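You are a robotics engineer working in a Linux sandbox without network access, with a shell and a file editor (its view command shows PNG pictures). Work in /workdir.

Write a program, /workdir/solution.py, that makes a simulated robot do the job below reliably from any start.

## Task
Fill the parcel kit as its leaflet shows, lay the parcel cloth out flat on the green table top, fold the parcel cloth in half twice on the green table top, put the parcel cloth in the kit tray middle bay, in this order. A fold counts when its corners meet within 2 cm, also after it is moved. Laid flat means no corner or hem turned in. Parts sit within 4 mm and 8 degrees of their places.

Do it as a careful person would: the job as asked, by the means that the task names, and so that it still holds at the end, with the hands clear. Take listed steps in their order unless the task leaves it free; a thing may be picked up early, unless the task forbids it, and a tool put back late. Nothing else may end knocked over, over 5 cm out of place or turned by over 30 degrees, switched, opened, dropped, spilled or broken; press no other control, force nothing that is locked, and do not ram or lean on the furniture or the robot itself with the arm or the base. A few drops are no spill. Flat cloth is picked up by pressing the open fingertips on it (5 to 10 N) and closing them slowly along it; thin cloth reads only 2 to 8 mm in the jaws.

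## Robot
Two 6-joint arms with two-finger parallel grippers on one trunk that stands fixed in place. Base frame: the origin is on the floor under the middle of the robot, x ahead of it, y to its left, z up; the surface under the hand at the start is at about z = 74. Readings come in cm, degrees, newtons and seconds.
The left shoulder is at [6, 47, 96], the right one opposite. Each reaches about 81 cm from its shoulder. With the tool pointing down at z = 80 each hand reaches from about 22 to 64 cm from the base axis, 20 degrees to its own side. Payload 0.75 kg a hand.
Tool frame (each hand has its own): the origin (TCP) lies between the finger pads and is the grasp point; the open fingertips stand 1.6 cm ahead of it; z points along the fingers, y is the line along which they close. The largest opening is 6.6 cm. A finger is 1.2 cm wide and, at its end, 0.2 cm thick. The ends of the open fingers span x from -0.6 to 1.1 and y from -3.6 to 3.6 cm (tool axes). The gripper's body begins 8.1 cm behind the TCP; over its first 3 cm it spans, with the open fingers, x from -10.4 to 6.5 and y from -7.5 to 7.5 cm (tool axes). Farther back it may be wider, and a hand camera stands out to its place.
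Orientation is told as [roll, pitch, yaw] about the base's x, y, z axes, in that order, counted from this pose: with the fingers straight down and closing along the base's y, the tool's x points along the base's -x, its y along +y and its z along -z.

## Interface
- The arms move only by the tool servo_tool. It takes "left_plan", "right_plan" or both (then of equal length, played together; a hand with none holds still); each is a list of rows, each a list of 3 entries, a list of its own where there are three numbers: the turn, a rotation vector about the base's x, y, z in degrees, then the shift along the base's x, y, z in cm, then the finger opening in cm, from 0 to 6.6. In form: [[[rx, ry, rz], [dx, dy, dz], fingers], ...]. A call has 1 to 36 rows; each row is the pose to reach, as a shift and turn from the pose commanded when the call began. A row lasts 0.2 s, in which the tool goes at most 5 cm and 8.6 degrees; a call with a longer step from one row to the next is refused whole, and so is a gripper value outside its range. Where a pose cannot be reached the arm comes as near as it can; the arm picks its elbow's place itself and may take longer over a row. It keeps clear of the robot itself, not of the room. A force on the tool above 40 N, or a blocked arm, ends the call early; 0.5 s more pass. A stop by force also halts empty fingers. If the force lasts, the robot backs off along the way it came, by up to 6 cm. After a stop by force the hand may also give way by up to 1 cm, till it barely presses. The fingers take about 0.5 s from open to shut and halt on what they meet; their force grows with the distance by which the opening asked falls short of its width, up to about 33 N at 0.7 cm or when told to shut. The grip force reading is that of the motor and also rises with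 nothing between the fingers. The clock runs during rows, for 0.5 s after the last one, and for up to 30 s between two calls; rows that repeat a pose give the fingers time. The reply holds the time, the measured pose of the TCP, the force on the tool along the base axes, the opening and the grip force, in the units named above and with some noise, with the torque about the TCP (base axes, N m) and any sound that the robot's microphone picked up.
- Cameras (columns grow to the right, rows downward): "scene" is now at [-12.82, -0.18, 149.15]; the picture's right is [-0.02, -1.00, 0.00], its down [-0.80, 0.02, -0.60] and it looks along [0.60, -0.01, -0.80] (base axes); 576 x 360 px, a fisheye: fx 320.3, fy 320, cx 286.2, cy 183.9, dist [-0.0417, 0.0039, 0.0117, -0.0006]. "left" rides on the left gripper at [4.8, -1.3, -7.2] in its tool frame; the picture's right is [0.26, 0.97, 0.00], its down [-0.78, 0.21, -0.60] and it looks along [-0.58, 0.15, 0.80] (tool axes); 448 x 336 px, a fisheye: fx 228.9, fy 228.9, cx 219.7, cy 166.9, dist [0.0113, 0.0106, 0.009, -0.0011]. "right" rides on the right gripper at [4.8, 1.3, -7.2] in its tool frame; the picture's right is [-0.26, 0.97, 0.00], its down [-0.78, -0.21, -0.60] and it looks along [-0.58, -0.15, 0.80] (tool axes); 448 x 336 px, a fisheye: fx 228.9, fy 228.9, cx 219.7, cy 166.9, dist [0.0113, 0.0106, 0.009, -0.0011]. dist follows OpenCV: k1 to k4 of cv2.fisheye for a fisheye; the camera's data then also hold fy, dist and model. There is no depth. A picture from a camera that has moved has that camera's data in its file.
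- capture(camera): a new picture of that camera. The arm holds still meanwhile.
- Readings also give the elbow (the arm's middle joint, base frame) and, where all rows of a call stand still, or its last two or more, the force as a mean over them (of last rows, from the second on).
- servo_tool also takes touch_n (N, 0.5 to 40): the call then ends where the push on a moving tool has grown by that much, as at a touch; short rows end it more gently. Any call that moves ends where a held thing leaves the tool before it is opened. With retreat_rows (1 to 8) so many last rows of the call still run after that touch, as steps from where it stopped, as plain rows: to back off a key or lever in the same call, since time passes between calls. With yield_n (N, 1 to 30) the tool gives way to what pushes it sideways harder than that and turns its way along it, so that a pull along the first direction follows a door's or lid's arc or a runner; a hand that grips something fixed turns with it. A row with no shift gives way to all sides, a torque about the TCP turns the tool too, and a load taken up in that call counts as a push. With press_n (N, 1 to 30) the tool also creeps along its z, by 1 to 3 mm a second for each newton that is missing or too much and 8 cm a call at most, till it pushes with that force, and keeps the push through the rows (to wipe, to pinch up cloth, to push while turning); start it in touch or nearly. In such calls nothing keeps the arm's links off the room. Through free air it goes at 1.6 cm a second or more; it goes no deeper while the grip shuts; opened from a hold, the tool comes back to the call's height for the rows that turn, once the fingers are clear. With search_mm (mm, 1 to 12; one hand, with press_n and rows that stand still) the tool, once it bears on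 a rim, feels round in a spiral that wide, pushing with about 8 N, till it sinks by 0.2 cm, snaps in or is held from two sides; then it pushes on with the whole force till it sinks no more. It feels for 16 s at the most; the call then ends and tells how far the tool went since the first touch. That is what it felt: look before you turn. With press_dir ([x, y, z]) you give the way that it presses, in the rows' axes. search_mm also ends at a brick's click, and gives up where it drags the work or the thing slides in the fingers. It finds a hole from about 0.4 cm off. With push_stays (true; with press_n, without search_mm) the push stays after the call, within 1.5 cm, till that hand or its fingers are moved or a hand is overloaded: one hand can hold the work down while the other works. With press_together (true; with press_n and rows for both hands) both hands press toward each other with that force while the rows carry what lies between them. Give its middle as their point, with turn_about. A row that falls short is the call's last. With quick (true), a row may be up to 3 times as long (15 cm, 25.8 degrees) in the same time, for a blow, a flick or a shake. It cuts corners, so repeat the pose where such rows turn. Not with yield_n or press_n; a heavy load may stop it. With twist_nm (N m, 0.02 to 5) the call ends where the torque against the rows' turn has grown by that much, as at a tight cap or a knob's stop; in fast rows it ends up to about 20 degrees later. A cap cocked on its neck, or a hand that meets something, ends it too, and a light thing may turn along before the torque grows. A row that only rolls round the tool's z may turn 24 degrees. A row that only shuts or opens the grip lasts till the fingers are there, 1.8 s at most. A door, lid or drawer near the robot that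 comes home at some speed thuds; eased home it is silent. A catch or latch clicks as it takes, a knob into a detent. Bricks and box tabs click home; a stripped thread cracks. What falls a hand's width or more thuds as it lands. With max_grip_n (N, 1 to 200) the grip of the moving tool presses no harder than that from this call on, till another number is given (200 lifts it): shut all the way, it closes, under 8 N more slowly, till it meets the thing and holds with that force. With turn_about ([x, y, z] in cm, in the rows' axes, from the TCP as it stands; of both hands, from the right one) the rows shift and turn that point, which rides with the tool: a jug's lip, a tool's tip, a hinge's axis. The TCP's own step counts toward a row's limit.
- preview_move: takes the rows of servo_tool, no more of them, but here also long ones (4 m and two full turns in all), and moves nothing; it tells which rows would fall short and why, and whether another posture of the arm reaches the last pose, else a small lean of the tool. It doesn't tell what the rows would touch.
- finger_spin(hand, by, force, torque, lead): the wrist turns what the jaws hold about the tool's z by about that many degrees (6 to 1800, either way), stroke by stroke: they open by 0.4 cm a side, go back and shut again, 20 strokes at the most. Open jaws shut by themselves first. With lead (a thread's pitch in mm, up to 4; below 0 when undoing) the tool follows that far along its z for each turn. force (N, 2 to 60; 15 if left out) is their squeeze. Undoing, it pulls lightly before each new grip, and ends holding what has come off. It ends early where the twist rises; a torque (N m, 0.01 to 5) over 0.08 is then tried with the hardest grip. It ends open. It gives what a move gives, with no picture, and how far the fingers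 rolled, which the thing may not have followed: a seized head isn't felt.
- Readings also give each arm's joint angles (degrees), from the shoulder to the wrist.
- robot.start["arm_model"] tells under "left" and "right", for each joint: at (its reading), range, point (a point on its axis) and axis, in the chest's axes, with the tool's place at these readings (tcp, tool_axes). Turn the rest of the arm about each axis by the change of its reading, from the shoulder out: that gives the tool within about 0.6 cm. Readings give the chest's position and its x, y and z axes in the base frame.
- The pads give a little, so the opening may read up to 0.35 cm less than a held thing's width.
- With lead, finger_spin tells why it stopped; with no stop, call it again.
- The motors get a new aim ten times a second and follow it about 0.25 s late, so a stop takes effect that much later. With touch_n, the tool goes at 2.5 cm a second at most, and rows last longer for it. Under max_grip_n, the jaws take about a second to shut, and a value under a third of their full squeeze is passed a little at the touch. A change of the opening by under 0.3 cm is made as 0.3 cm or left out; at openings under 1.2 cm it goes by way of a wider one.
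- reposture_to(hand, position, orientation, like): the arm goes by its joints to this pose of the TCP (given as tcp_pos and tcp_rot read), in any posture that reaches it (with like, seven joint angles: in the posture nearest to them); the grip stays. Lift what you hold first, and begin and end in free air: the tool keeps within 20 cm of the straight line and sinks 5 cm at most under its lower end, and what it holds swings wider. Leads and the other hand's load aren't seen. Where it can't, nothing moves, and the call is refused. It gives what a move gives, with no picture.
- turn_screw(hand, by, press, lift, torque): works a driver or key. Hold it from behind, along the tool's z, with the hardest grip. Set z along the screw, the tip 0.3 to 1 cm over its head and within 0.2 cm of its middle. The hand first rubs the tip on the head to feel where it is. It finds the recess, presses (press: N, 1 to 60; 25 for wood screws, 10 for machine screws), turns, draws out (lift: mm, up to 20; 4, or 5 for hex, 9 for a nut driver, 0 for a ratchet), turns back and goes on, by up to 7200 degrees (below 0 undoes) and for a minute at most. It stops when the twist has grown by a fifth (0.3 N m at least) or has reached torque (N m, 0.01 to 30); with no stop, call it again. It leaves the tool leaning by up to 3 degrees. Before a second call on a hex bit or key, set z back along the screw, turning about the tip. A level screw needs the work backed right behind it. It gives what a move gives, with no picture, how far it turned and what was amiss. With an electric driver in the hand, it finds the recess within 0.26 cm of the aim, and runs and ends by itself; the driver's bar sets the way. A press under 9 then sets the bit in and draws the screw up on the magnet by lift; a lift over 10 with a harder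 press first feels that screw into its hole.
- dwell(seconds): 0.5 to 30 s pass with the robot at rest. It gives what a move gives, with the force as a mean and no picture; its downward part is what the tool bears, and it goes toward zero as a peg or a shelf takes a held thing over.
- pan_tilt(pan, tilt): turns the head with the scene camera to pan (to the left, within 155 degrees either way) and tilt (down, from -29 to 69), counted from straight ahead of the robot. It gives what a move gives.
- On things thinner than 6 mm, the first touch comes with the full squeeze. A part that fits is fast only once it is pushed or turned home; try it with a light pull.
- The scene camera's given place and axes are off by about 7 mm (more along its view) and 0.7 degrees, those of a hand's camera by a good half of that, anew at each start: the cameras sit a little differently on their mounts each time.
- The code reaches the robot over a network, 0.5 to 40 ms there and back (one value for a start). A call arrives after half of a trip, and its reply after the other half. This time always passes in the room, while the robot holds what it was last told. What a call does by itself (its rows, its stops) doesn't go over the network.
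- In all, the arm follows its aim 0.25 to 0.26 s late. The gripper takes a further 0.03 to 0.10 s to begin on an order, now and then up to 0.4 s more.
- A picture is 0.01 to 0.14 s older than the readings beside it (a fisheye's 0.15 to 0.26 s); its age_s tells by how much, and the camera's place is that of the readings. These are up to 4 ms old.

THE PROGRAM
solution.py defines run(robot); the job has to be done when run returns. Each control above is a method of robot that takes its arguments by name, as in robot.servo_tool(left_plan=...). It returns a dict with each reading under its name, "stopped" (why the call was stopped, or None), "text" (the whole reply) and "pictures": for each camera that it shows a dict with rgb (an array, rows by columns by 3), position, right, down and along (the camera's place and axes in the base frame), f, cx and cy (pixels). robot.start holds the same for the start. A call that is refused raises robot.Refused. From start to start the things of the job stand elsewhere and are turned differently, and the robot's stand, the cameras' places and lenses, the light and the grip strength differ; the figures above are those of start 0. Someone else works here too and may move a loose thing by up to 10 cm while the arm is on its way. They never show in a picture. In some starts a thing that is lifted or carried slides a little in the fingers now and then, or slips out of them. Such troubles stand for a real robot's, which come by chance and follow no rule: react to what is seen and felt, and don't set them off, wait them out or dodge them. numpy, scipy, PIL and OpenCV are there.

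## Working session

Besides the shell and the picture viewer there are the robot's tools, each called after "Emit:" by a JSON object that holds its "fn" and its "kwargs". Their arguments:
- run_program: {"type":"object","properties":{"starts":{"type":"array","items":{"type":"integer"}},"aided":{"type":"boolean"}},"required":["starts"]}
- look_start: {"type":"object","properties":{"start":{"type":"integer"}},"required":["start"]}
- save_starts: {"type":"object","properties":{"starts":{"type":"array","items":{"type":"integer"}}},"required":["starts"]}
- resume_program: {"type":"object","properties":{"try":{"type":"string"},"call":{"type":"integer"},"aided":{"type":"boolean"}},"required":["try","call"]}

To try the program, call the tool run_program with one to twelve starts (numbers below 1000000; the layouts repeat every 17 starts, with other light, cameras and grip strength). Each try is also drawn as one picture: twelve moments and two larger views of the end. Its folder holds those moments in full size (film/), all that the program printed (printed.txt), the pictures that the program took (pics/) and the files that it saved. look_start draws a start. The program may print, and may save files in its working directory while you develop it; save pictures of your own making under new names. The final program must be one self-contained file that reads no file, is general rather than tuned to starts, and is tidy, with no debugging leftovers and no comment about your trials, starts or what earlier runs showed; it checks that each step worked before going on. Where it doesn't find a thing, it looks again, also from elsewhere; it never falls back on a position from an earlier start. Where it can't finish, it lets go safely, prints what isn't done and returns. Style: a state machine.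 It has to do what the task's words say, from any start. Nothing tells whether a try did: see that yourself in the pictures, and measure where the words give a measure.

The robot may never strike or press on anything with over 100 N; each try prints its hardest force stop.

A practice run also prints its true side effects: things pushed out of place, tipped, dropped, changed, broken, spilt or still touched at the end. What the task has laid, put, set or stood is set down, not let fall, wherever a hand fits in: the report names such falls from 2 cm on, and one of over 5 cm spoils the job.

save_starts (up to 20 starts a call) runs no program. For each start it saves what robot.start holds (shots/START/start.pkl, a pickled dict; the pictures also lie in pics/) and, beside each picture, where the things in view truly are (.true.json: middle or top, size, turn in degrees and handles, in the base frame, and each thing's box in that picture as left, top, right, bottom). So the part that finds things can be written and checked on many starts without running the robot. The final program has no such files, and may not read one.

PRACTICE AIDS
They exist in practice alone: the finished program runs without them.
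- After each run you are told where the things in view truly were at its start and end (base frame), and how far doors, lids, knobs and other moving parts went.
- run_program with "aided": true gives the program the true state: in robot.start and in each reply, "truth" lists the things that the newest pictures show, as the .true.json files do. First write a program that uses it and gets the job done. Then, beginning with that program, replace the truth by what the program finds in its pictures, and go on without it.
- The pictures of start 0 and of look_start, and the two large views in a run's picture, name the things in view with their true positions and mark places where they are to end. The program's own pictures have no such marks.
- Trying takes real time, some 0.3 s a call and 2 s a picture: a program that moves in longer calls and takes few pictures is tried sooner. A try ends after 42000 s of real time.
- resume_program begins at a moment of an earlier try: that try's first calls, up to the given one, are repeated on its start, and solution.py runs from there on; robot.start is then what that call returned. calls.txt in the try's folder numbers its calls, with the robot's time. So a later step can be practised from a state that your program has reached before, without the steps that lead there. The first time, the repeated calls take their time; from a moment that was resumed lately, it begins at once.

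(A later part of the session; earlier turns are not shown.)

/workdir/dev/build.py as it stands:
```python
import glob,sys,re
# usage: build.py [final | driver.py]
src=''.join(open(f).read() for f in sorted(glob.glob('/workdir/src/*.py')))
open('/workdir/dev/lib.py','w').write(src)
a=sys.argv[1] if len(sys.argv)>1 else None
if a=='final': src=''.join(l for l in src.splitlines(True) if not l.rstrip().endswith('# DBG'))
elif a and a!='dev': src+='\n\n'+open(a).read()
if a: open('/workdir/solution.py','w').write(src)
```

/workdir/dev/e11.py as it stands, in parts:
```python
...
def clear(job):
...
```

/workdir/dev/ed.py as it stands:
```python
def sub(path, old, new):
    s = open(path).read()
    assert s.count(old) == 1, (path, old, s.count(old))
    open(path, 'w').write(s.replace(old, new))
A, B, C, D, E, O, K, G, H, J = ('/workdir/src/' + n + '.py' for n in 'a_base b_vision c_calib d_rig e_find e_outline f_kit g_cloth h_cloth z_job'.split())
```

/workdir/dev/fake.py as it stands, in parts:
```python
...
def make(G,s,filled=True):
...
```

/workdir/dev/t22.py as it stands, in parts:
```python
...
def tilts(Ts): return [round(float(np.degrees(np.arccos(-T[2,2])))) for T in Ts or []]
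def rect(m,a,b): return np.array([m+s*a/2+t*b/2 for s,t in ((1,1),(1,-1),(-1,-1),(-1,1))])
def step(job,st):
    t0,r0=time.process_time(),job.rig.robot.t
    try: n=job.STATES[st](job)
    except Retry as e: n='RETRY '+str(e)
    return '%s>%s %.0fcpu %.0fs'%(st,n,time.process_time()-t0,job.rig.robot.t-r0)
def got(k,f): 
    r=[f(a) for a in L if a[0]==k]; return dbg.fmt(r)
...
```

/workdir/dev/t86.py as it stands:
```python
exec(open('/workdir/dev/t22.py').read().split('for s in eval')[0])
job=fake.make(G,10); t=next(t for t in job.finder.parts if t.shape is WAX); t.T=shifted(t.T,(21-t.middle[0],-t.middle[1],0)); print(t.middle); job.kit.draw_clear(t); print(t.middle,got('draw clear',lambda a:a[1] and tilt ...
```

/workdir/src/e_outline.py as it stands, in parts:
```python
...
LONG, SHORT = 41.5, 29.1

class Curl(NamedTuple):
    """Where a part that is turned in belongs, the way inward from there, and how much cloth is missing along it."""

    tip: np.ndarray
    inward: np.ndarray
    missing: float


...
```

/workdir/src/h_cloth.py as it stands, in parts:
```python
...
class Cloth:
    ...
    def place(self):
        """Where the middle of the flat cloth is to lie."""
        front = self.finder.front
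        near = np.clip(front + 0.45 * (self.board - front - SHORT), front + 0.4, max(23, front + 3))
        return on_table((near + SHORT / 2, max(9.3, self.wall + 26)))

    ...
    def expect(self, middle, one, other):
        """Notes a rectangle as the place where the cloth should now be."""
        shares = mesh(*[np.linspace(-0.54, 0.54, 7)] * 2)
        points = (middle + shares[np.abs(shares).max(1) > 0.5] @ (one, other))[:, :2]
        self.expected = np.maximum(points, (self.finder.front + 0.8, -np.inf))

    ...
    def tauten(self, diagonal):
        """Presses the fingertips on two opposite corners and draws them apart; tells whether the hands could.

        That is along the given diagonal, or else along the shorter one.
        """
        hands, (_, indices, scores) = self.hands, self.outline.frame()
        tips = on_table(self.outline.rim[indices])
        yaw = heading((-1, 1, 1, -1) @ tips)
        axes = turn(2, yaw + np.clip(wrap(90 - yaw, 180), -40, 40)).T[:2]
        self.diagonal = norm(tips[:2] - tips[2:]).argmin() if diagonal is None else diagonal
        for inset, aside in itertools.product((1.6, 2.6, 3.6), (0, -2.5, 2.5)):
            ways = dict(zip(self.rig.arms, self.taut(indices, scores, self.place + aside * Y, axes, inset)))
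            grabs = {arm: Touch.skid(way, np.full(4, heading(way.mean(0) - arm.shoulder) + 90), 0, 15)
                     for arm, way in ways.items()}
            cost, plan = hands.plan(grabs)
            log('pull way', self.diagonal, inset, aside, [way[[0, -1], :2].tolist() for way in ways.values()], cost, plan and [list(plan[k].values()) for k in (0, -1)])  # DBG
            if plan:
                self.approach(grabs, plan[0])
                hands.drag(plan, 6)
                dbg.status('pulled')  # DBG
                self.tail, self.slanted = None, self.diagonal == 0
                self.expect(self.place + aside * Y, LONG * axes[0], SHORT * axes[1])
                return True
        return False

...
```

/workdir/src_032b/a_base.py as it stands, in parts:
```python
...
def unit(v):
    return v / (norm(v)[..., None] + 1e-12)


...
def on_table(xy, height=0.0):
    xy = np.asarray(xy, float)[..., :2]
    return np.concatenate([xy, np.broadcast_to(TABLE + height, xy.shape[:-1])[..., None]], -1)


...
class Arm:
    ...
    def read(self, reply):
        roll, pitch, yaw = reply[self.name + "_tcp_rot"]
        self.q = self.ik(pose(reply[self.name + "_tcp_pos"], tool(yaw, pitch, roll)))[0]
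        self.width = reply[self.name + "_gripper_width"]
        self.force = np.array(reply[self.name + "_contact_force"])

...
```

```bash
cd /workdir; sed -n 262,410p src/h_cloth.py
```

```text
                cost, plan = hands.plan({arm: shoves[0]})
                log('wipe way', arm.name, off, tip[:2], missing, cost, plan and plan[0][arm], depths)  # DBG
                if plan:
                    (hands.hover if count else self.approach)({arm: shoves[0]}, plan[0])
                    dbg.quick(self, 'before wipe')  # DBG
                    hands.wipe(arm, shoves)
                    dbg.quick(self, 'ear wiped', arm)  # DBG
                    break
        self.expect(quad.mean(0), quad[1] - quad[0], quad[3] - quad[0])
        return "inspect"

    def pairs(self):
        """Pairs of corners, the most promising first: those that look most like the ends of a long hem."""
        found, last = [], np.array(self.spans[-2:])
        short = 0.25 if self.spans and last[-1] < 32.5 else 1.0 if len(last) == 2 and (abs(last - 36) < 4).all() else 0.6
        for a, b in itertools.combinations(self.outline.corners()[:7], 2):
            share, angle = self.outline.between(a.point, b.point), abs(wrap(a.inward - b.inward))
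            adjacent, long = expit(28 * (0.39 - share)), expit(60 * share - 0.06 * angle - 10)
            value = 0.1 + adjacent * (long + short * (1 - long))
            for corner in (a, b):
                value *= np.interp(corner.score, (0, 0.1, 0.2, 0.4, 0.55), (0.3, 0.45, 0.7, 1.1, 1.25))
                if self.tail is not None and (corner.point - self.outline.middle) @ self.tail > 4:
                    value *= 1.25
            if self.tail is not None and last[-1] >= 40:
                value *= 1 if sum(norm(self.pinched - corner.point).min() < 8 for corner in (a, b)) == 1 else 0.1
            if 17 < norm(b.point - a.point) < LONG + 2.5:
                found.append((value, a, b))
        return sorted(found, key=lambda entry: -entry[0])

    @staticmethod
    def corner_grab(corner):
        return Grab(corner.point + 2.3 * turn(2, corner.inward)[:, 0], corner.inward + 90, 4.4,
                    slack=30 if corner.score > 0.2 else 45)

    def lift_plan(self, corners, face):
        """The grabs that bring two corners up side by side, and to which side the cloth will trail from them.

        With face -1 that is the other side, so the cloth turns over and the corners come to lie on it as dog-ears.
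        """
        left, right = self.rig.arms
        grabs = {arm: self.corner_grab(corner) for arm, corner in corners.items()}
        line, middle = grabs[left].point - grabs[right].point, (grabs[left].point + grabs[right].point) / 2
        body = sum(c.score * turn(2, c.inward)[:, 0] for c in corners.values()) + 0.02 * (self.outline.middle - middle)
        sense, swivel = face * np.sign(np.cross(body, line)[2]), wrap(90 - heading(line))
        shares = np.array([0, 0.33, 0.66, 1])
        centres = middle + shares[:, None] * (on_table((36, 6)) - middle) + (7 + 25 * shares[:, None]) * Z
        for arm, side in ((left, 1), (right, -1)):
            spin = wrap(90 - 90 * sense * face - 45 * side * sense - corners[arm].inward - swivel)
            spin = np.clip(spin, *np.array((-1, 1)) * (50 if face > 0 else 100))
            grabs[arm].stops = [*(centres + side * 0.46 * turn(2, shares * swivel) @ line),
                                on_table((35 - 12 * sense, 9 + 18 * side), 1)]
            grabs[arm].spins = np.r_[shares, 1] * (swivel + spin)
        return grabs, sense

    def choose(self, face):
        """The best pair of corners that the hands can take: grabs, plan and side; None if there is none."""
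        left, right = self.rig.arms
        pairs, ease, options = self.pairs(), {}, []
        least = 0.18 if norm(self.outline.middle - on_table((36, 5))) > 13 else 0
        for value, a, b in pairs:
            for corners in ({left: a, right: b}, {left: b, right: a}):
                for key in corners.items():
                    if key not in ease:
                        ease[key] = self.hands.ease(key[0], self.corner_grab(key[1]))
                if unit(corners[left].point - corners[right].point)[1] > -0.45 and value > least * pairs[0][0]:
                    options.append((sum(ease[key] for key in corners.items()) / 6 - np.log(value), corners))
        for cost, corners in sorted(options, key=lambda entry: entry[0])[:6]:
            if np.isfinite(cost):
                grabs, sense = self.lift_plan(corners, face)
                effort, plan = self.hands.plan(grabs)
                log('pair', cost, effort, sense, [(a.name, c.point[:2], c.inward, c.score) for a, c in corners.items()])  # DBG
                if plan:
                    return grabs, plan, sense
        return None

    def hang(self, tips):
        """How far the cloth hangs down between the hands."""
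        view, drops = self.picture(), np.arange(45, 15, -0.5)
        points = np.linspace(*tips, 15)[:, None] - drops[:, None] * Z
        covered = (sample(view.covered(), view.pixel(points)) * view.sees(points)).mean(0) > 0.25
        log('hang', drops[covered.argmax()], covered.any())  # DBG
        return np.clip(drops[covered.argmax()] - 1 if covered.any() else SHORT - 3, 24, LONG - 3)

    def spread(self, face=1):
        """Lifts two corners, stretches the cloth between them and lays it down trailing; with face -1, turned over."""
        hands = self.hands
        self.rounds += 1
        choice = self.choose(face)
        if not choice or self.rounds % 8 == 0:
            return "fetch"
        grabs, plan, sense = choice
        self.approach(grabs, plan[0])
        hands.take(grabs, plan[0])
        self.finder.cloth.T = None
        hands.carry(plan[1:-1], 2.5)
        self.lay_out(hands.stretch(plan[-2]), sense, 3.0 * (face < 0 and sense < 0))
        self.face, self.hem = self.face * face, -self.tail if face < 0 else None
        return "inspect"

    def lay_out(self, span, sense, nearer):
        """Lays down the cloth that hangs between the hands, trailing along x with this sense, so much nearer than as a rule."""
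        rig, hands, front = self.rig, self.hands, self.finder.front
        sides = dict(zip(rig.arms, (Y, -Y)))
        length = SHORT - 3 if span < 40 else 23.0
        if span <= 32.5:
            hands.carry(hands.onward({arm: [on_table((35, 4), 44) + span / 2 * side] for arm, side in sides.items()}), 2.5)
            length = self.hang([apply(arm.tcp, PAD) for arm in rig.arms])
        depth = min(length + 3, SHORT)
        least = front + (1.3 if front < 20 else 2.5)
        near = np.clip(self.board - SHORT - 4.4, least, max(23, least)) + (SHORT - depth) / 2 - nearer
        drag = np.clip(self.board - 0.5 - near - depth if sense > 0 else near - 17.8, 2.0, 5)
        for smoothing, back, aside in itertools.product((True, False), (0, 1.5, 3.5), (0, -2.5, 3)):
            middle = on_table((near + depth / 2, max(9.3 if span > 32.5 else 6, self.wall + 8 + span / 2) + aside))
            end = middle - sense * (depth / 2 - 3 - back) * X
            way = trailing(end, sense * X, length, drag, length + 3 - depth)
            way = way if smoothing else np.vstack([way, end + 0.8 * Z])
            landings = {arm: Grab(end + span / 2 * side, upright_yaw(arm.tcp) + 90, 4.6, slack=30)
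                        for arm, side in sides.items() if smoothing}
            plan = hands.onward({arm: [*(way + span / 2 * side), *([landings[arm]] if smoothing else [])]
                                 for arm, side in sides.items()})
            if plan:
                break
        log('lay', span, sense, near, length, smoothing, back, aside, plan and list(plan[-1].values()))  # DBG
        if landings:
            hands.lay(landings, plan)
        else:
            hands.carry(plan)
            hands.release(rig.arms)
        self.tail, self.pinched = sense * X, end + np.outer((0.5, -0.5), span * Y)
        self.spans.append(span)
        self.expect(middle, X * depth, Y * max(span + 6, 34))

    def fetch(self):
        """Brings the cloth within reach of both hands, or shakes it up, by taking it with one."""
        hands, options = self.hands, []
        middle, shake = self.outline.middle, self.rounds % 8 == 0
        for corner, arm in itertools.product(self.outline.corners()[:7], self.rig.arms):
            grab = self.corner_grab(corner)
            lead = unit(on_table((36, 3)) - middle)
            end = on_table((36, 3), 1) + 9 * lead
            grab.stops = [grab.point + 6 * Z, *([on_table((33, 3 - 8 * arm.sign), 44)] * shake), end + 6 * Z, end]
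            grab.spins = np.zeros(len(grab.stops))
            options.append((hands.ease(arm, grab) / 3 - 3 * unit(corner.point - middle) @ lead - corner.score, arm, grab))
        for _, arm, grab in sorted(options, key=lambda entry: entry[0])[:6]:
            plan = hands.plan({arm: grab})[1]
            if plan:
                log('fetch', arm.name, grab.point, grab.stops[-1])  # DBG
                self.approach({arm: grab}, plan[0])
                hands.take({arm: grab}, plan[0])
```

```bash
cd /workdir; cat src/g_cloth.py; cat src/z_job.py
```

```text
# ---------------------------------------------------------------- handling cloth

PLY = 0.1
LEANS = np.array([np.zeros(3)] + [angle * axis for angle in (12, 24, 36, 48) for axis in ring(12)])
LEANED = np.array([rot(lean) for lean in LEANS])


def trailing(end, away, length, drag, slack=0.0):
    """Stops that lay hanging cloth down so that it trails from just short of end in the direction away.

    It hangs taut all the way, so its tail is dragged a little; any slack is piled up halfway along.
    """
    laid, dragged, piled = np.array([[-0.12, 0.04, 0.16, 0.33, 0.55, 0.78, 0.92], [0, 0.25, 0.6, 0.7, 0.8, 0.9, 0.97],
                                     [1, 1, 1, 1, 0, 0, 0]])[..., None]
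    length -= slack
    return (end + (length * (1 - laid.clip(0)) ** 1.7 + drag * (1 - dragged)) * away
            + (length * (1 - laid) + slack * piled + 0.7) * Z)


def grazing(tips, length, run):
    """Stops that sweep hanging cloth ahead over the table, from so far before the place for its tips, and then lay it down."""
    ahead = np.r_[-run, 2.5 - run, np.array([0.11, 0.47, 0.77, 0.93, 1]) * (length + 0.5)]
    heights = np.r_[length + 5.2, length + 2.8, np.array([0.84, 0.6, 0.3, 0.1, 0]) * length + 0.7]
    return tips + ahead[:, None] * X + heights[:, None] * Z


def upright_yaw(T):
    return heading(swing(T[:3, 2], -Z) @ T[:3, 1]) - 90


def contact(T):
    """The point of the shut fingertips that bears on the table at this pose, in the tool's axes."""
    return PAD - 0.85 * np.clip(T[..., 2, :1] / 0.2, -1, 1) * X


class Grab:
    """A pinch: the open fingertips stand about a point, and close along a heading, give or take the slack.

    The cloth is then taken through the stops, with the hand's spins about the vertical; a stop is a
    place for the fingertips in the air, or another grab on the table.
    """

    def __init__(self, point, closing, opening, slack=0):
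        self.point, self.closing, self.opening, self.slack = point, closing, opening, slack
        self.draw, self.stops, self.spins = np.zeros(3), (), ()
        self.widths, self.force = (0.12, OPEN), 9

    def attitudes(self, yaw):
        """The orientations of the tool that serve at this yaw, and their costs."""
        pitches = np.arange(-48, 49, 4)
        return tool(yaw, pitches), (pitches / 28) ** 2

    def shutting(self, T, share):
        """The tool's pose when the fingers have shut by this share, if it stood at T with them open."""
        return T

    def opening_out(self, T, share):
        """The tool's pose when the fingers have opened by this share, if it stood at T with them shut."""
        return shifted(T, -0.9 * share * self.draw)

    def vary(self, width):
        """Changes the grab after it has ended at a wrong width; tells how far that moves the shut fingers."""
        self.opening = min(self.opening + 0.4, OPEN)
        return np.zeros(3)

    @classmethod
    def skid(cls, points, closings, opening, slack=0):
        """A grab that is not shut, but slides on the table through these points."""
        grab, *stops = (cls(point, closing, opening, slack=slack) for point, closing in zip(points, closings))
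        grab.stops, grab.spins = stops, np.array(closings[1:]) - closings[0]
        return grab


class Touch(Grab):
    """Fingertips that only bear on a point, so that the hand may lean any way."""

    def attitudes(self, yaw):
        return LEANED @ tool(yaw), (norm(LEANS) / 30) ** 2


class Ear:
    """A corner whose edges run along and across."""

    def __init__(self, tip, along, across):
        self.tip, self.axes = tip, np.array([along, across])


class Shove(Grab):
    """A pinch at an edge: the outer finger sets out so far inside an ear's edges, and shoves it to the inner one.

    That one stands still, higher by the thickness of the cloth under it; the hand moves on by its draw.
    The rises tell, for two shares of the shutting, by how many of these thicknesses it is to be higher.
    """

    def __init__(self, ear, margins, opening, thickness, widths=(0.12, OPEN)):
        self.along, self.across = ear.axes
        super().__init__(ear.tip + margins @ ear.axes + opening / 2 * self.along, heading(self.along), opening)
        self.draw, self.thickness, self.widths = opening / 2 * self.along, thickness, widths
        self.rises = ((0, 0.6), (0.9, 1.35))

    def heel(self, slope):
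        return rot(np.degrees(slope) * np.cross(self.along, Z))

    def attitudes(self, yaw):
        R, costs = super().attitudes(yaw)
        return self.heel(self.thickness / self.opening) @ R, costs

    def fingertip(self, T, opening):
        """Where the outer fingertip bears; for an opening below zero, the inner one."""
        return apply(T, contact(T) - opening / 2 * np.sign(T[:3, 1] @ self.along) * Y)

    def rocked(self, T, opening, slope, place):
        """The pose that is steeper than T by this slope, and has that fingertip at this place."""
        return pose(place, self.heel(slope)) @ shifted(T, -self.fingertip(T, opening))

    def shutting(self, T, share):
        opening = max(self.opening * (1 - share), 2 * self.thickness)
        slope = min(self.thickness * np.interp(share, *self.rises) / opening, 0.24)
        return self.rocked(T, opening, slope - self.thickness / self.opening,
                           self.fingertip(T, self.opening) + (self.opening - opening) * self.along)

    def vary(self, width):
        wider, shift = (-0.5, -0.5 * self.along) if width > self.widths[1] else (0.3, 0.6 * self.across)
        self.opening = min(self.opening + wider, OPEN)
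        self.draw = self.opening / 2 * self.along
        return shift


class Hands:
    """Pinches cloth with one hand or both, carries it and lays it down."""

    def __init__(self, rig, cloth):
        self.rig, self.cloth = rig, cloth

    @property
    def holding(self):
        return [arm for arm in self.rig.arms if arm.grip == 0 and not arm.load and arm.width > 0.07]

    # ------------------------------------------------------------ planning

    def stances(self, arm, stop, yaw):
        """Poses and costs at a stop, for a hand that comes with about this yaw."""
        if isinstance(stop, Grab):
            _, poses, costs = zip(*self.footings(arm, stop, yaw + wrap(stop.closing + 90 - yaw, 180)))
            return np.concatenate(poses), np.concatenate(costs)
        R = LEANED @ tool(yaw)
        poses = pose(stop - R @ PAD, R)
        return poses, (norm(LEANS) / 30) ** 2 + self.rig.effort(arm, poses, poses, 1.5, [self.cloth])

    def footings(self, arm, grab, yaw):
        """For each yaw about this one: that yaw, and poses and costs for the shut fingers."""
        for off in range(-grab.slack, grab.slack + 1, 15):
            R, costs = grab.attitudes(yaw + off)
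            poses = pose(grab.point, R) @ pose(-contact(R))
            poses[:, 2, 3] += grab.point[2] - lowest_tip(poses, grab.opening)
            efforts = self.rig.effort(arm, poses, shifted(poses, 5 * Z), grab.opening, [self.cloth])
            if grab.draw.any():
                poses = shifted(poses, grab.draw)
                efforts = np.maximum(efforts, self.rig.effort(arm, poses, poses, 1.5, [self.cloth]))
            yield yaw + off, poses, costs + (off / 25) ** 2 + efforts

    def pinches(self, arm, grab):
        return [entry for flip in (-90, 90) for entry in self.footings(arm, grab, grab.closing + flip)
                if np.isfinite(entry[2]).any()]

    def ease(self, arm, grab):
        return min((costs.min() for _, _, costs in self.pinches(arm, grab)), default=np.inf)

    def courses(self, arm, grab):
        """For each yaw at which the hand can pinch: the poses and costs at the pinch and at each stop."""
        for yaw, poses, costs in self.pinches(arm, grab):
            course = [(poses, costs)]
            for stop, spin in zip(grab.stops, grab.spins):
                course.append(self.stances(arm, stop, yaw + spin))
                if not np.isfinite(course[-1][1]).any():
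                    break
            else:
                yield course

    def together(self, choices, before):
        """The cheapest cost and poses, one of each hand's choices, that keep the hands apart."""
        ranked = []
        for arm, (poses, costs) in choices.items():
            if before:
                jumps = np.abs(arm.ik(poses)[0] - arm.ik(before[arm])[0]).max(1)
                costs = np.where(jumps < 150, costs + norm(poses[:, :3, 2] - before[arm][:3, 2]), np.inf)
            best = np.argsort(costs)[:min(28, np.isfinite(costs).sum())]
            centres, radii = arm.balls(poses[best], 2.5)
            ranked.append([(costs[k], poses[k], (own, radii)) for k, own in zip(best, centres)])
        for entries in sorted(itertools.product(*ranked), key=lambda entries: sum(e[0] for e in entries)):
            if len(entries) == 1 or apart(entries[0][2], entries[1][2]) > 2.0:
                return sum(e[0] for e in entries), {arm: e[1] for arm, e in zip(choices, entries)}
        return np.inf, None

    def plan(self, grabs):
        """The cost, and the hands' poses at the pinch and at each stop."""
        def least(courses):
            return sum(costs.min() * (0.2 if k else 1) for course in courses for k, (_, costs) in enumerate(course))

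        best = (np.inf, None)
        options = itertools.product(*(list(self.courses(arm, grab)) for arm, grab in grabs.items()))
        for courses in sorted(options, key=least)[:25]:
            total, plan = 0, []
            for choices in zip(*courses):
                if max(total, least(courses)) < best[0]:
                    cost, poses = self.together(dict(zip(grabs, choices)), plan and plan[-1])
                    total += cost * (0.2 if plan else 1)
                    plan.append(poses)
            if len(plan) == len(courses[0]) and total < best[0]:
                best = (total, plan)
        return best

    def onward(self, stops):
        """The poses that take the hands on through these stops; None if there are none."""
        plan = [{arm: arm.tcp for arm in stops}]
        for own in zip(*stops.values()):
            choices = {arm: self.stances(arm, stop, upright_yaw(arm.tcp)) for arm, stop in zip(stops, own)}
            plan.append(self.together(choices, plan[-1])[1])
            if not plan[-1]:
                return None
        return plan[1:]

    # ------------------------------------------------------------ moving

    def staging(self, arm, T, away):
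        """A pose in free air, farther from the other hand, from which the tool glides to T."""
        poses = np.array([shifted(T, 1.5 * away + back * unit(arm.shoulder - pos(T)) + up * Z)
                          for back, up in ((5, 3), (5, 8), (2.5, 8), (0, 8))] + [T])
        ways = np.array([shifted(T, share * (pos(poses) - pos(T))) for share in (1, 0.7, 0.4)])
        gaps = self.rig.clearance(arm, ways.reshape(-1, 4, 4), alone=True).reshape(3, -1) + [[0], [0.5], [1]]
        return poses[np.where(arm.ik(poses)[1] > 0, np.minimum(gaps.min(0), 2.0), -np.inf).argmax()]

    def hover(self, grabs, poses):
        """Brings the hands over the places where their grabs begin, and parks a hand that has none."""
        for arm in poses:
            arm.grip = grabs[arm].opening
        above = {arm: shifted(T, 5 * Z - grabs[arm].draw) for arm, T in poses.items()}
        goals = {arm: arm.park for arm in self.rig.arms if norm(pos(arm.tcp) - pos(arm.park)) > 3} | above
        crowded = len(above) == 2 and apart(*(arm.balls(T, OPEN) for arm, T in above.items())) < 7
        if crowded:
            middle = np.mean([pos(T) for T in above.values()], 0)
            goals = {arm: self.staging(arm, T, unit(pos(T) - middle)) for arm, T in above.items()}
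        self.rig.go_all(goals)
        if crowded:
            self.rig.glide({arm: [T] for arm, T in above.items()})

    def press(self, poses, force):
        """Presses the fingertips down at these poses; gives the poses at which they bear."""
        def push(poses):
            self.rig.must({arm: np.array([arm.pressing(arm.ik(T)[0], share * force) for share in (0, 0.4, 0.8, 1)])
                           for arm, T in poses.items()}, free=False, cloth=True)

        self.rig.glide({arm: [shifted(T, 0.3 * Z)] for arm, T in poses.items()}, 0.6, free=False, cloth=True)
        push(poses)
        gaps = {arm: arm.tcp[2, 3] - T[2, 3] for arm, T in poses.items()}
        others = {arm: shifted(poses[arm], (gap - 0.07 * (gap > 0)) * Z) for arm, gap in gaps.items() if not -0.2 < gap < 0.16}
        if others:
            push(others)
        log('pressed', [(pos(a.tcp) - pos(T), a.force, a.tcp[2, 1] * 57, a.tcp[2, 0] * 57) for a, T in poses.items()])  # DBG
        return poses | others

    def stroke(self, poses, ways, openings, force):
        """Presses the fingertips down and takes them along their ways, while they slowly go to these openings."""
        poses = self.press(poses, force)
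        rows = int(max(abs(openings[arm] - arm.width) for arm in poses) / 0.35) + 1
        paths = {arm: np.array([arm.pressing(arm.ik(ways[arm](T, share))[0], force)
                                for share in np.linspace(0, 1, rows + 1)[1:]]) for arm, T in poses.items()}
        self.rig.must(paths, free=False, openings=openings, cloth=True, max_grip_n=200)
        log('stroked', [(pos(a.tcp) - pos(ways[a](T, 1)), a.force, a.width) for a, T in poses.items()])  # DBG

    def level(self, shoves, poses):
        """Feels for the table with the outer fingers and for the cloth with the inner ones; gives the poses at which both bear."""
        felt = {arm: [] for arm in poses}
        for side in (1, -1):
            openings = {arm: side * arm.width for arm in poses}
            self.press({arm: shoves[arm].rocked(T, openings[arm], 0.09 * side, shoves[arm].fingertip(T, openings[arm]))
                        for arm, T in poses.items()}, 5)
            for arm, T in poses.items():
                felt[arm].append((shoves[arm].fingertip(arm.tcp, openings[arm]) - shoves[arm].fingertip(T, openings[arm]))[2])
        log('level', [(a.name, shoves[a].thickness, 'table', felt[a][0], 'rise', shoves[a].thickness + felt[a][1] - felt[a][0]) for a in poses])  # DBG
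        return {arm: shoves[arm].rocked(poses[arm], arm.width, np.clip(inner - outer, -0.25, 0.25) / arm.width,
                                        shoves[arm].fingertip(poses[arm], arm.width) + outer * Z)
                for arm, (outer, inner) in felt.items()}

    def drag(self, plan, force):
        """Presses the fingertips on the cloth at the plan's first poses, and slides it along through the others."""
        self.press(plan[0], force)
        for before, poses in zip(plan, plan[1:]):
            self.rig.glide({arm: [shifted(T, (arm.tcp - before[arm])[2, 3] * Z)] for arm, T in poses.items()},
                           1.8, force, free=False, cloth=True)
            log('dragged', [(pos(a.tcp) - pos(T), a.force, np.degrees(np.arccos(-T[2, 2]))) for a, T in poses.items()])  # DBG
        self.lift(plan[0], 7)

    def lift(self, arms, height):
        """Raises the fingertips to this height, whether or not the pleats stay in them."""
        self.rig.glide({arm: [shifted(arm.tcp, (TABLE + height - lowest_tip(arm.tcp)) * Z)] for arm in arms},
                       0.9, free=False, cloth=True)

    def take(self, grabs, poses):
        """Pinches until each hand holds cloth as thick as its grab is to catch."""
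        for attempt in range(4):
            starts = {arm: shifted(T, -grabs[arm].draw) for arm, T in poses.items()}
            self.rig.glide({arm: [shifted(T, Z)] for arm, T in starts.items()})
            if all(isinstance(grab, Shove) for grab in grabs.values()):
                starts = self.level(grabs, starts)
            self.stroke(starts, {arm: grabs[arm].shutting for arm in poses}, dict.fromkeys(poses, 0),
                        attempt + max(grabs[arm].force for arm in poses))
            self.lift(poses, 2.0)
            log('lifted', attempt, [(a.name, grabs[a].opening, a.width) for a in poses]); dbg.shots(self, 'pinched')  # DBG
            poses = {arm: T for arm, T in poses.items() if arm.width < 0.07
                     or attempt < 2 and not grabs[arm].widths[0] <= arm.width <= grabs[arm].widths[1]}
            if not poses:
                return
            widths = {arm: arm.width for arm in poses}
            if any(grabs[arm].draw.any() for arm in poses):
                self.undo(grabs, poses)
            poses = {arm: shifted(T, grabs[arm].vary(widths[arm])) for arm, T in poses.items()}
            self.rig.fingers({arm: grabs[arm].opening for arm in poses})
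        raise Retry("a pinch caught no cloth")

    def carry(self, plan, step=2.0, free=False):
        if not plan:
            raise Retry("the hands cannot carry the cloth that way")
        self.rig.glide({arm: [poses[arm] for poses in plan] for arm in plan[0]}, step, free=free, cloth=True)
        if len(self.holding) < len(plan[0]):
            raise Retry("the cloth has left the fingers")

    def stretch(self, poses):
        """Draws the hands apart along y until the cloth holds them back; tells how far apart they are then."""
        (left, right), lags = self.rig.arms, []
        for _ in range(22):
            poses = {left: shifted(poses[left], 0.8 * Y), right: shifted(poses[right], -0.8 * Y)}
            self.carry([poses], 1.0)
            span = norm(apply(left.tcp, PAD) - apply(right.tcp, PAD))
            lags.append((poses[left] - poses[right] - left.tcp + right.tcp)[1, 3])
            if lags[-1] > min(lags) + 0.8 or span > 41:
                break
        log('stretch', span, lags)  # DBG
        return span

    def undo(self, grabs, poses):
        """Opens the fingers while they press, which smooths the cloth between them."""
        self.stroke(poses, {arm: grabs[arm].opening_out for arm in poses}, {arm: grabs[arm].opening for arm in poses}, 6)
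        self.lift(poses, 1.8)

    def lay(self, grabs, plan):
        """Carries the cloth along the plan, undoes the pinches at its end, and draws the hands back."""
        self.carry(plan and plan[:-1] + [{arm: shifted(T, up * Z) for arm, T in plan[-1].items()} for up in (2.4, 0.9)], 1.7)
        dbg.shots(self, 'landing')  # DBG
        self.undo(grabs, plan[-1])
        self.rig.glide({arm: [shifted(arm.tcp, 7 * Z)] for arm in grabs})

    def loosen(self, arms, opening, move, way_out):
        """Opens the fingers a little while the hands make a small move, and draws them out of the cloth."""
        self.rig.glide({arm: [shifted(arm.tcp, move)] for arm in arms}, norm(move) / 4, free=False, cloth=True,
                       openings=dict.fromkeys(arms, opening))
        self.rig.glide({arm: [shifted(arm.tcp, way_out + onward) for onward in (0, 6 * Z + 2 * unit(arm.shoulder - pos(arm.tcp)))]
                        for arm in arms}, 1.2, free=False, cloth=True)

    def wipe(self, arm, shoves):
        """Smooths ears outward where the hand reaches them: the inner finger pins the cloth while the other sweeps over it."""
        for shove in shoves:
            plan = self.onward({arm: [shove]})
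            log('wipe', shove.point[:2], plan and plan[0][arm])  # DBG
            if plan:
                self.rig.glide({arm: [shifted(plan[0][arm], 3.5 * Z)]}, 1.5, openings={arm: 0.9})
                self.stroke(plan[0], {arm: shove.opening_out}, {arm: OPEN}, 5)
                self.lift([arm], 8)
                dbg.status('wiped')  # DBG

    def release(self, arms):
        self.rig.fingers({arm: 4.0 for arm in arms}, step=1.5)
        self.rig.glide({arm: [shifted(arm.tcp, 2 * Z), shifted(arm.tcp, 9 * Z)] for arm in arms}, 1.8)

# ---------------------------------------------------------------- the job

class Job:
    """The state machine. Each state gives the name of the next one."""

    PATIENCE = {"kit": 20, "cloth": 46}

    def __init__(self, robot):
        self.rig = Rig(robot)
        self.finder = Finder(self.rig)
        self.kit = Kit(self.rig, self.finder)
        self.cloth = Cloth(self.rig, self.finder)
        self.calibrated = False
        self.views = []

    @property
    def carrier(self):
        return next((arm for arm in self.rig.arms[::-1] if arm.load), None)

    @property
    def progress(self):
        return sum(slot.thing is not None for slot in self.kit.slots) + self.cloth.stage

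    def wake(self):
        rig = self.rig
        rig.call("pan_tilt", pan=-3, tilt=52)
        rig.must({arm: arm.line(arm.tcp, pose(pos(arm.tcp) * (0, 1, 0) + (28, 0, 106), DOWN)) for arm in rig.arms})
        rig.park(*rig.arms)
        return "calibrate"

    def calibrate(self):
        self.finder.overview()
        snap('scene', self.finder.scene)  # DBG
        self.views = self.finder.calibrate()
        self.calibrated = True
        return "survey"

    def survey(self):
        self.finder.look_around(self.views)
        for t in self.finder.parts: log(t.shape.name, t.T, dbg.truth(t) if t.T is not None else '')  # DBG
        self.views = []
        return "take"

    def take(self):
        return self.kit.take() if self.kit.slot else "inspect"

    def pass_on(self):
        self.kit.pass_block()
        return "seat"

    def set_down(self):
        self.kit.set_down(self.carrier)
        return "take"

    def seat(self):
        self.kit.seat()
        return "take"

    def inspect(self):
        return self.cloth.inspect()

    def draw_out(self):
        return self.cloth.draw_out()

    def spread(self):
        return self.cloth.spread()

    def pull(self):
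        return self.cloth.pull()

    def slant(self):
        return self.cloth.slant()

    def turn_over(self):
        return self.cloth.spread(-1)

    def wipe(self):
        return self.cloth.wipe()

    def fetch(self):
        return self.cloth.fetch()

    def fold(self):
        return self.cloth.fold()

    def fold_over(self):
        return self.cloth.fold_over()

    def slide(self):
        return self.cloth.slide()

    def stow(self):
        return self.cloth.stow()

    def square(self):
        return self.cloth.square()

    def check(self):
        return self.cloth.check()

    def regain(self):
        """Lays down whatever of the cloth the hands still hold."""
        self.cloth.put_down()
        return "inspect"

    def recover(self):
        """Frees the hands, looks at everything anew, and goes back to the step that is due."""
        rig, finder, kit = self.rig, self.finder, self.kit
        for arm in rig.arms[::-1]:
            if arm.load and not holds(arm, arm.load.shape):
                if rig.other(arm).load is None:
                    arm.load.T = arm.tcp @ arm.held
                    finder.lose(arm.load)
                arm.load = None
        if rig.left.load and rig.right.load:
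            kit.let_go(rig.left, OPEN, 8)
        for arm in rig.arms:
            if not arm.load and arm.grip < 1:
                rig.fingers({arm: OPEN})
            rig.rise(arm)
        if not self.calibrated:
            rig.park(*rig.arms)
            return "calibrate"
        if not self.carrier:
            kit.check_slot()
        rig.park(*rig.arms)
        tray = finder.tray.T
        finder.refresh(finder.overview())
        snap('recover', finder.scene)  # DBG
        if not self.carrier:
            finder.look_around([finder.scene], (False, True))
            return "take"
        arm, thing = self.carrier, self.carrier.load
        moved = norm(pos(finder.tray.T) - pos(tray)) > 1
        crowded = kit.staging(arm, thing, arm.held, kit.free_spots(thing))[1] is None
        if thing.standing and thing.shape is kit.slot.shape and (moved or crowded):
            return "seat" if arm is rig.right else "pass on" if isinstance(thing.shape, Block) else "set down"
        return "set down"

    def give_up(self):
        """Puts down what the hands hold, and tells what is left to do."""
        left = [f"the {slot.shape.name} is not in its place" for slot in self.kit.slots if not slot.thing]
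        print("Not done:", "; ".join(left + list(Cloth.DUTIES[self.cloth.stage:])))
        for arm in self.rig.arms[::-1]:
            if arm.load:
                self.kit.abandon(arm)
        if not self.kit.slot:
            self.cloth.put_down()
        return "finish"

    def finish(self):
        for arm in self.rig.arms:
            self.rig.rise(arm)
        self.rig.park(*self.rig.arms)
        return "done"

    STATES = {"wake": wake, "calibrate": calibrate, "survey": survey, "take": take, "pass on": pass_on,
              "set down": set_down, "seat": seat, "recover": recover, "inspect": inspect, "draw out": draw_out,
              "pull": pull, "turn over": turn_over, "wipe": wipe, "spread": spread, "fetch": fetch,
              "slant": slant, "fold": fold, "fold over": fold_over, "slide": slide, "stow": stow, "square": square,
              "check": check, "regain": regain, "give up": give_up, "finish": finish}

    def run(self, state="wake"):
        best, idle = self.progress, 0
        while state != "done":
            dbg.mark(self, state, globals())  # DBG
            try:
                state = self.STATES[state](self)
            except Retry as problem:
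                print(f"{state}: {problem}")
                log('RETRY', problem)  # DBG
                state = {"give up": "finish", "finish": "done"}.get(state, "recover" if self.kit.slot else "regain")
            best, idle = max(best, self.progress), 0 if self.progress > best else idle + 1
            if idle >= self.PATIENCE["kit" if self.kit.slot else "cloth"] and state not in ("give up", "finish", "done"):
                state = "give up"


def run(robot):
    if (again := dbg.resumed(robot, globals())): return again[0].run(again[1])  # DBG
    Job(robot).run()
```

```bash
cd /workdir/dev; python3 - <<'E'
from ed import *
sub(O,'class Curl(NamedTuple):','class Flap(NamedTuple):')
E
grep -n "Curl\|curl\|topple\|roll out\|roll_out" ../src/*.py dbg.py; cat t22.py | head -60; cat t73.py; python3 build.py dev; time python3 t59.py "[0]" heap fold 2>&1 | tail -30
```

```text
# the cloth states on the kinematic stand-in with a drawn cloth
import sys,time,os; sys.path.insert(0,'/workdir/dev')
import fake,dbg
G={'__name__':'x'}; exec(compile(open('/workdir/solution.py').read(),'/workdir/solution.py','exec'),G); globals().update({k:v for k,v in G.items() if k[0]!='_'})
dbg.ECHO[0]=False; dbg.QUIET[0]=True; L=[]
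G['log']=lambda *a: L.append(a)
def tilts(Ts): return [round(float(np.degrees(np.arccos(-T[2,2])))) for T in Ts or []]
def rect(m,a,b): return np.array([m+s*a/2+t*b/2 for s,t in ((1,1),(1,-1),(-1,-1),(-1,1))])
def step(job,st):
    t0,r0=time.process_time(),job.rig.robot.t
    try: n=job.STATES[st](job)
    except Retry as e: n='RETRY '+str(e)
    return '%s>%s %.0fcpu %.0fs'%(st,n,time.process_time()-t0,job.rig.robot.t-r0)
def got(k,f): 
    r=[f(a) for a in L if a[0]==k]; return dbg.fmt(r)
for s in eval(sys.argv[1]):
    job=fake.make(G,s); R=job.rig.robot; c=job.cloth; print('==',s,'front',job.finder.front,'board %.1f wall %.1f'%(c.board,c.wall),flush=True)
    c.hands.stretch=lambda p:[37,25,41.5,18][s%4] if 'spans' in sys.argv else 36.8
    c.left_behind=lambda *a: False
    f=job.finder.front; least=f+(1.3 if f<20 else 2.5); near=np.clip(c.board-SHORT-4.4,least,max(23,least))
    if 'heap' in sys.argv:
        t=next(t for t in R.truth if t['name']=='parcel cloth'); P=np.array(t['corners']+t['own_corners'])[:,:2]; R.poly=cv2.convexHull(np.float32(P))[:,0]
        step(job,'inspect'); print(step(job,'spread'),got('lay',lambda a:(a[1:8],tilts(a[8])))); L.clear()
    Rz=turn(2,float(s%5-2)*1.5); R.poly=rect(on_table((near+SHORT/2,9.3)),Rz@X*SHORT,Rz@Y*LONG); c.expect(R.poly.mean(0),X*SHORT,Y*LONG); c.tail=X; c.pinched=R.poly; c.spans=[36]
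    if 'again' in sys.argv:
        c.pinched=R.poly[2:]; step(job,'inspect'); print(step(job,'spread'),got('lay',lambda a:(a[1:8],tilts(a[8])))); L.clear()
    if 'smooth' in sys.argv:
        print(step(job,'inspect'),step(job,'smooth'),got('smooth',lambda a:(a[1][0],a[2][0],np.round(a[3],1)))); L.clear()
    if 'fold' in sys.argv:
        c.smoothed=True; step(job,'inspect'); print(' ',step(job,'fold'),got('fold way',lambda a:(a[2],a[3])),end=' '); t=[a[2] for a in L if a[0]=='fold way'][-1]; L.clear()
        R.poly=rect(on_table(t)+(SHORT/4-.8)*X,15*X,42.3*Y); step(job,'inspect'); print(step(job,'fold over'),got('fold over way',lambda a:(a[2],a[3],tilts(a[4]))),end=' '); L.clear()
        if c.folds!=2: continue
        R.poly=rect(on_table(c.expected.mean(0)),15.6*X,21*Y)
        for kind in G.get('KINDS',[0]) if 'kinds' in sys.argv else [0]:
            if kind: G['variant'](kind)
            step(job,'inspect'); print(step(job,'stow'),got('stow way',lambda a:a[2]),got('stow',lambda a:tilts(a[4])),step(job,'check')[:12]); L.clear(); c.expect(R.poly.mean(0),16*X,21*Y)
# flat history: t73.py RUN "starts"
import sys,re,numpy as np
num=lambda t:[float(x) for x in re.findall(r'-?\d+\.\d*',t)]
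for s in sys.argv[2].split():
    out=[]; ch=None
    for l in open(f'/workdir/runs/{sys.argv[1]}_start{s}/log.txt'):
        if 'chamfers' in l: ch=num(l.split('chamfers')[1].split(']')[0])
        elif 'XP verdict 0 ' in l:
            v=l.split('verdict 0 ')[1]; f=v.split(' |')[0]; e=np.reshape(num(v.split('worst')[1].split(' z ')[0])[1:],(4,2)); rem=re.findall(r'[a-z ]+',v.split('open')[1].split('(')[1]); last=v.strip()[-6:-1].strip()
            f={'PAT':'PAT','None':'OK','a corner is turned in':'corner','a side is not straight':'side'}.get(f,'size')
            out.append('@%s %s %s ch%.1f %s'%(l[1:].split()[0],last[:1] if last[-1]!='l' else 'p',f,max(ch),'/'.join('%.1f'%x for x in np.hypot(*e.T))))
    print('==',s,' | '.join(out[2:]))
== 0 front 17.9 board 52.2 wall -17.4 leaflet end [52.37 13.9 ] place [34.79  9.3 ]
the cloth is not flat yet: a side is 18.0 cm off its length
draw out>inspect 9cpu 18s (0.80)
the cloth is not flat yet: a side is 7.8 cm off its length
  inspect>pull 1cpu 4s pull>inspect 4cpu 16s ((0 1.60 0 2.73 ((0 24) (24 12))))
the cloth is not flat yet: a side is 3.9 cm off its length
  inspect>pull 2cpu 7s pull>inspect 5cpu 16s ((1 1.60 0 2.47 ((12 24) (12 24))))
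  inspect>fold 2cpu 7s fold>inspect 1cpu 29s (([29.5 13.5] 1.37)) fold over>inspect 3cpu 67s ((7.10 3.97 (28 3))) (([42.01  6.37] (8)) ([30.68  6.35] (4)))
    stow>slide 0 slide>inspect 1cpu 26s (([36.05 -1.05] 3.31 1.54)) (12 20 24 24 20 12 8) stow>square 1cpu 34s ((16.39 -0.05 -0.04)) ((1.13 (5 0))) square>check 0cpu 12s ((0 0 0)) check>RETRY 
real	0m32.898s
user	0m36.783s
sys	0m0.622s
```

```bash
cd /workdir/dev; cat > t85.py <<'E'
# cures on the kinematic stand-in, driven by the state machine itself
exec(open('/workdir/dev/t22.py').read().split('for s in eval')[0])
def cut(F,ds):
    P=[]
    for k,d in enumerate(ds): P+=[F[k]+1.41*d*unit(F[k-1]-F[k]),F[k]+1.41*d*unit(F[k-3]-F[k])] if d else [F[k]]
    return np.array(P)
def both(job,*keys):
    a=step(job,'inspect'); n=a.split('>')[1].rsplit(' ',2)[0]; fl=got('flaps',lambda a:a[1]); print(' ',a,fl,step(job,n) if n!='fold' else '',*[got(k,f) for k,f in keys],flush=True); L.clear()
pw=('pull way',lambda a:(a[1],a[2],a[4])); ww=('wipe way',lambda a:(a[1:5],a[6] is not None and tilts([a[6]]),a[7])); w=('wipe',lambda a:a[2] is not None); lay=('lay',lambda a:a[1:8])
for s in eval(sys.argv[1]):
    job=fake.make(G,s); R=job.rig.robot; c=job.cloth; print('==',s,'front',job.finder.front,'board %.1f wall %.1f'%(c.board,c.wall),'place',c.place[:2],flush=True)
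    c.hands.stretch=lambda p:36.8
    F=rect(c.place,SHORT*X,LONG*Y); c.remedies=['draw out']+['pull']*4; c.areas=[.5,.8,.9,.95,.95]
    R.poly=cut(F,(2.2,0,0,0)); c.expect(c.place,X*SHORT,Y*LONG); both(job,ww,w)
    both(job,pw,ww)
    both(job,pw,ww)
    both(job,pw,ww,lay)
    m=on_table(c.expected.min(0)+c.expected.max(0))*(.5,.5,1); print('  middle',m,c.tail,c.hem,c.face)
    R.poly=cut(rect(m+1.5*c.tail,(SHORT-3)*X,LONG*Y),(1.5,1.5,0,2.2)); both(job,ww,w,pw)
    R.poly=cut(rect(m,SHORT*X,LONG*Y),(0,3.5,0,2.2)); both(job,ww,w,pw)
    R.poly=cut(rect(m,SHORT*X,LONG*Y),(0,0,0,2.2)); both(job,ww,w,pw)
    R.poly=cut(rect(m,SHORT*X,LONG*Y),(0,0,0,1.0)); both(job,pw)
    R.poly=F; both(job,pw); print(c.remedies)
E
(python3 t85.py "[9]" > /tmp/a.txt 2>&1 &  python3 t85.py "[15]" > /tmp/b.txt 2>&1; wait); sleep 5; cat /tmp/a.txt /tmp/b.txt
```

```text
== 9 front 22.0 board 58.3 wall -27.4 place [39.55  9.3 ]
the cloth is not flat yet: a corner is turned in
  inspect>wipe 1cpu 6s ((([54.2  30.05] 2.22))) wipe>inspect 1cpu 31s (((left 0 [54.2  30.05] 2.22) (2) [7.28 5.5 ])) (True True)
the cloth is not flat yet: a corner is turned in
  inspect>pull 1cpu 6s ((([54.22 30.06] 2.25))) pull>inspect 5cpu 15s ((1 1.60 (((52.50 26.20) (53.02 28.21)) ((26.70 -9.80) (26.08 -10.60))))) ()
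the cloth is not flat yet: a corner is turned in
  inspect>pull 1cpu 4s ((([54.2  30.05] 2.22))) pull>inspect 4cpu 17s ((0 1.60 (((26.50 28.40) (26.08 29.20)) ((52.50 -9.80) (53.02 -10.60))))) ()
the cloth is not flat yet: a corner is turned in
  inspect>turn over 1cpu 5s ((([54.2  30.05] 2.22))) turn over>inspect 4cpu 38s () () ((36.80 -1.00 21.50 26.10 True 0 0))
  middle [37.28  9.3  74.  ] [-1. -0. -0.] [1. 0. 0.] -1
the cloth is not flat yet: a side is 2.9 cm off its length
  inspect>wipe 1cpu 6s ((([51.76 -8.21] 2.86) ([51.79 26.7 ] 2.89) ([51.78  9.24] 2.88))) wipe>inspect 1cpu 89s (((right 0 [51.76 -8.21] 2.86) (2) [8.95 5.5 ]) ((left 0 [51.79 26.7 ] 2.89) (2) [9.02 5.5 ]) ((left 0 [51.78  9.24] 2.88) (2) [8.98 5.5 ])) (True True True True True True) ()
the cloth is not flat yet: a corner is turned in
  inspect>wipe 1cpu 6s ((([ 51.9  -11.47] 3.47) ([22.69 30.06] 2.18))) wipe>inspect 1cpu 74s (((right 0 [ 51.9  -11.47] 3.47) (8) [10.52  8.01  5.5 ]) ((left 0 [22.69 30.06] 2.18) (16) [7.16 5.5 ])) (True True True True True) ()
the cloth is not flat yet: a corner is turned in
  inspect>wipe 1cpu 6s ((([22.69 30.08] 2.19))) wipe>inspect 1cpu 31s (((left 0 [22.69 30.08] 2.19) (16) [7.19 5.5 ])) (True True) ()
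  inspect>slant 1cpu 6s () slant>inspect 4cpu 16s ((0 1.60 (((24.50 26.40) (26.08 28.34)) ((50.10 -9.80) (53.02 -10.60)))))
  inspect>fold 2cpu 7s ()  ()
['draw out', 'pull', 'pull', 'pull', 'pull', 'wipe', 'pull', 'pull', 'turn over', 'wipe', 'wipe', 'wipe']
== 15 front 17.9 board 58.5 wall -32.4 place [37.55  9.3 ]
the cloth is not flat yet: a corner is turned in
  inspect>wipe 1cpu 6s ((([52.21 30.07] 2.32))) wipe>inspect 0cpu 31s (((left 0 [52.21 30.07] 2.32) (2) [7.52 5.5 ])) (True True)
the cloth is not flat yet: a corner is turned in
  inspect>pull 1cpu 6s ((([52.22 30.09] 2.34))) pull>inspect 5cpu 16s ((1 1.60 (((50.40 25.60) (51.02 29.06)) ((24.60 -9.80) (24.08 -10.60))))) ()
the cloth is not flat yet: a corner is turned in
  inspect>pull 1cpu 5s ((([52.21 30.07] 2.32))) pull>inspect 5cpu 15s ((0 1.60 (((24.60 28.40) (24.08 29.20)) ((50.60 -9.80) (51.02 -10.60))))) ()
the cloth is not flat yet: a corner is turned in
  inspect>turn over 1cpu 4s ((([52.21 30.07] 2.32))) turn over>inspect 4cpu 37s () () ((36.80 -1.00 20.00 26.10 True 0 0))
  middle [34.55  9.3  74.  ] [-1. -0. -0.] [1. 0. 0.] -1
the cloth is not flat yet: a side is 2.9 cm off its length
  inspect>wipe 1cpu 3s ((([48.94 26.75] 2.94) ([48.96 -8.12] 2.96) ([48.95  9.32] 2.95))) wipe>inspect 2cpu 95s (((left 0 [48.94 26.75] 2.94) (5) [9.15 5.5 ]) ((right 0 [48.96 -8.12] 2.96) (2) [9.2 5.5]) ((left 0 [48.95  9.32] 2.95) (2) [9.18 5.5 ])) (True True True True True True) ()
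the cloth is not flat yet: a corner is turned in
  inspect>wipe 1cpu 6s ((([ 49.12 -11.48] 3.54) ([19.88 30.1 ] 2.28))) wipe>inspect 1cpu 74s (((right 0 [ 49.12 -11.48] 3.54) (5) [10.7  8.1  5.5]) ((left 0 [19.88 30.1 ] 2.28) (40) [7.43 5.5 ])) (True True True True True) ()
the cloth is not flat yet: a corner is turned in
  inspect>wipe 1cpu 6s ((([19.89 30.08] 2.25))) wipe>inspect 0cpu 31s (((left 0 [19.89 30.08] 2.25) (40) [7.35 5.5 ])) (True True) ()
  inspect>slant 1cpu 6s () slant>inspect 4cpu 16s ((0 1.60 (((21.60 26.80) (24.08 28.80)) ((47.40 -9.80) (51.02 -10.60)))))
  inspect>fold 1cpu 6s ()  ()
['draw out', 'pull', 'pull', 'pull', 'pull', 'wipe', 'pull', 'pull', 'turn over', 'wipe', 'wipe', 'wipe']
```

```bash
cd /workdir/dev; cat build.py; python3 build.py final; grep -n "dbg\|log(\|snap(\|DBG" ../solution.py | head; wc ../solution.py; sed -n 1,30p ../solution.py; (python3 t59.py "[3]" heap fold > /tmp/a.txt 2>&1 & python3 t23.py "[10]" > /tmp/b.txt 2>&1; wait); tail -12 /tmp/a.txt; tail -30 /tmp/b.txt
```

```text
import glob,sys,re
# usage: build.py [final | driver.py]
src=''.join(open(f).read() for f in sorted(glob.glob('/workdir/src/*.py')))
open('/workdir/dev/lib.py','w').write(src)
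a=sys.argv[1] if len(sys.argv)>1 else None
if a=='final': src=''.join(l for l in src.splitlines(True) if not l.rstrip().endswith('# DBG'))
elif a and a!='dev': src+='\n\n'+open(a).read()
if a: open('/workdir/solution.py','w').write(src)
369:        L = np.log(cv2.GaussianBlur(self.rgb.astype(np.float32), (0, 0), 0.7) + 4)
578:        colours = np.log(sample(view.rgb, view.pixel(inner)) + 8.0)
582:        miss = np.log((profile(-3) + profile(-4) + profile(-5)) / 3 + 8) - top
1634:                       + 2 * np.maximum(chords - hem - 1.5, 0) - 0.8 * np.log(scores[indices] + 0.03)
2957:                    options.append((sum(ease[key] for key in corners.items()) / 6 - np.log(value), corners))
  3434  21400 175105 ../solution.py
"""Fills the parcel kit, then lays out, folds and stows the parcel cloth.

The job is a state machine (see Job.STATES). Lengths are cm, angles degrees,
poses 4 x 4 matrices in the base frame.
"""
import copy
import itertools
import re
from typing import NamedTuple

import cv2
import numpy as np
from scipy.optimize import least_squares
from scipy.special import expit

TABLE = 74.0
X, Y, Z = np.eye(3)
DOWN = np.diag([-1.0, 1.0, -1.0])
OPEN = 6.6
TIP = 1.6
PAD = np.array([0.25, 0.0, TIP])


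class Retry(Exception):
    """A step did not work; its state may be entered again."""


# ---------------------------------------------------------------- geometry

def rot(vector):
== 3 front 17.9 board 52.9 wall -32.4 leaflet end [52.86  0.1 ] place [35.09  9.3 ]
the cloth is not flat yet: a side is 17.9 cm off its length
draw out>inspect 9cpu 20s ()
Traceback (most recent call last):
  File "/workdir/dev/t59.py", line 9, in <module>
    step(job,'inspect'); print(step(job,'draw out'),got('draw way',lambda a:round(a[3],1))); w=[a for a in L if a[0]=='draw way'][-1]; L.clear()
                                                                                               ~~~~~~~~~~~~~~~~~~~~~~~~~~~~~~~~~~^^^^
IndexError: list index out of range
10 ['take 1', 'pass on 1', 'seat 1', 'take 1', 'pass on 1', 'seat 1', 'take 0', 'seat 0', 'take 0', 'seat 0', 'take 1', 'seat 0', 'take 1', 'seat 0', 'take 1', 'seat 0', 'take 0', 'seat 0', 'take 3', 'set down 0', 'take 0', 'seat 0', 'take 7', 'RETRY the spot for the wax stick is not bare((track wax stick -0.01 ()) (grip wax stick 0.45 1.60 [0 0 0]) (ground 32 64))'] ['((P(20.79 1.23 77.07|x -106.2|z -0.393 0.105 -0.914)))'] t 387.59999999999997
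```

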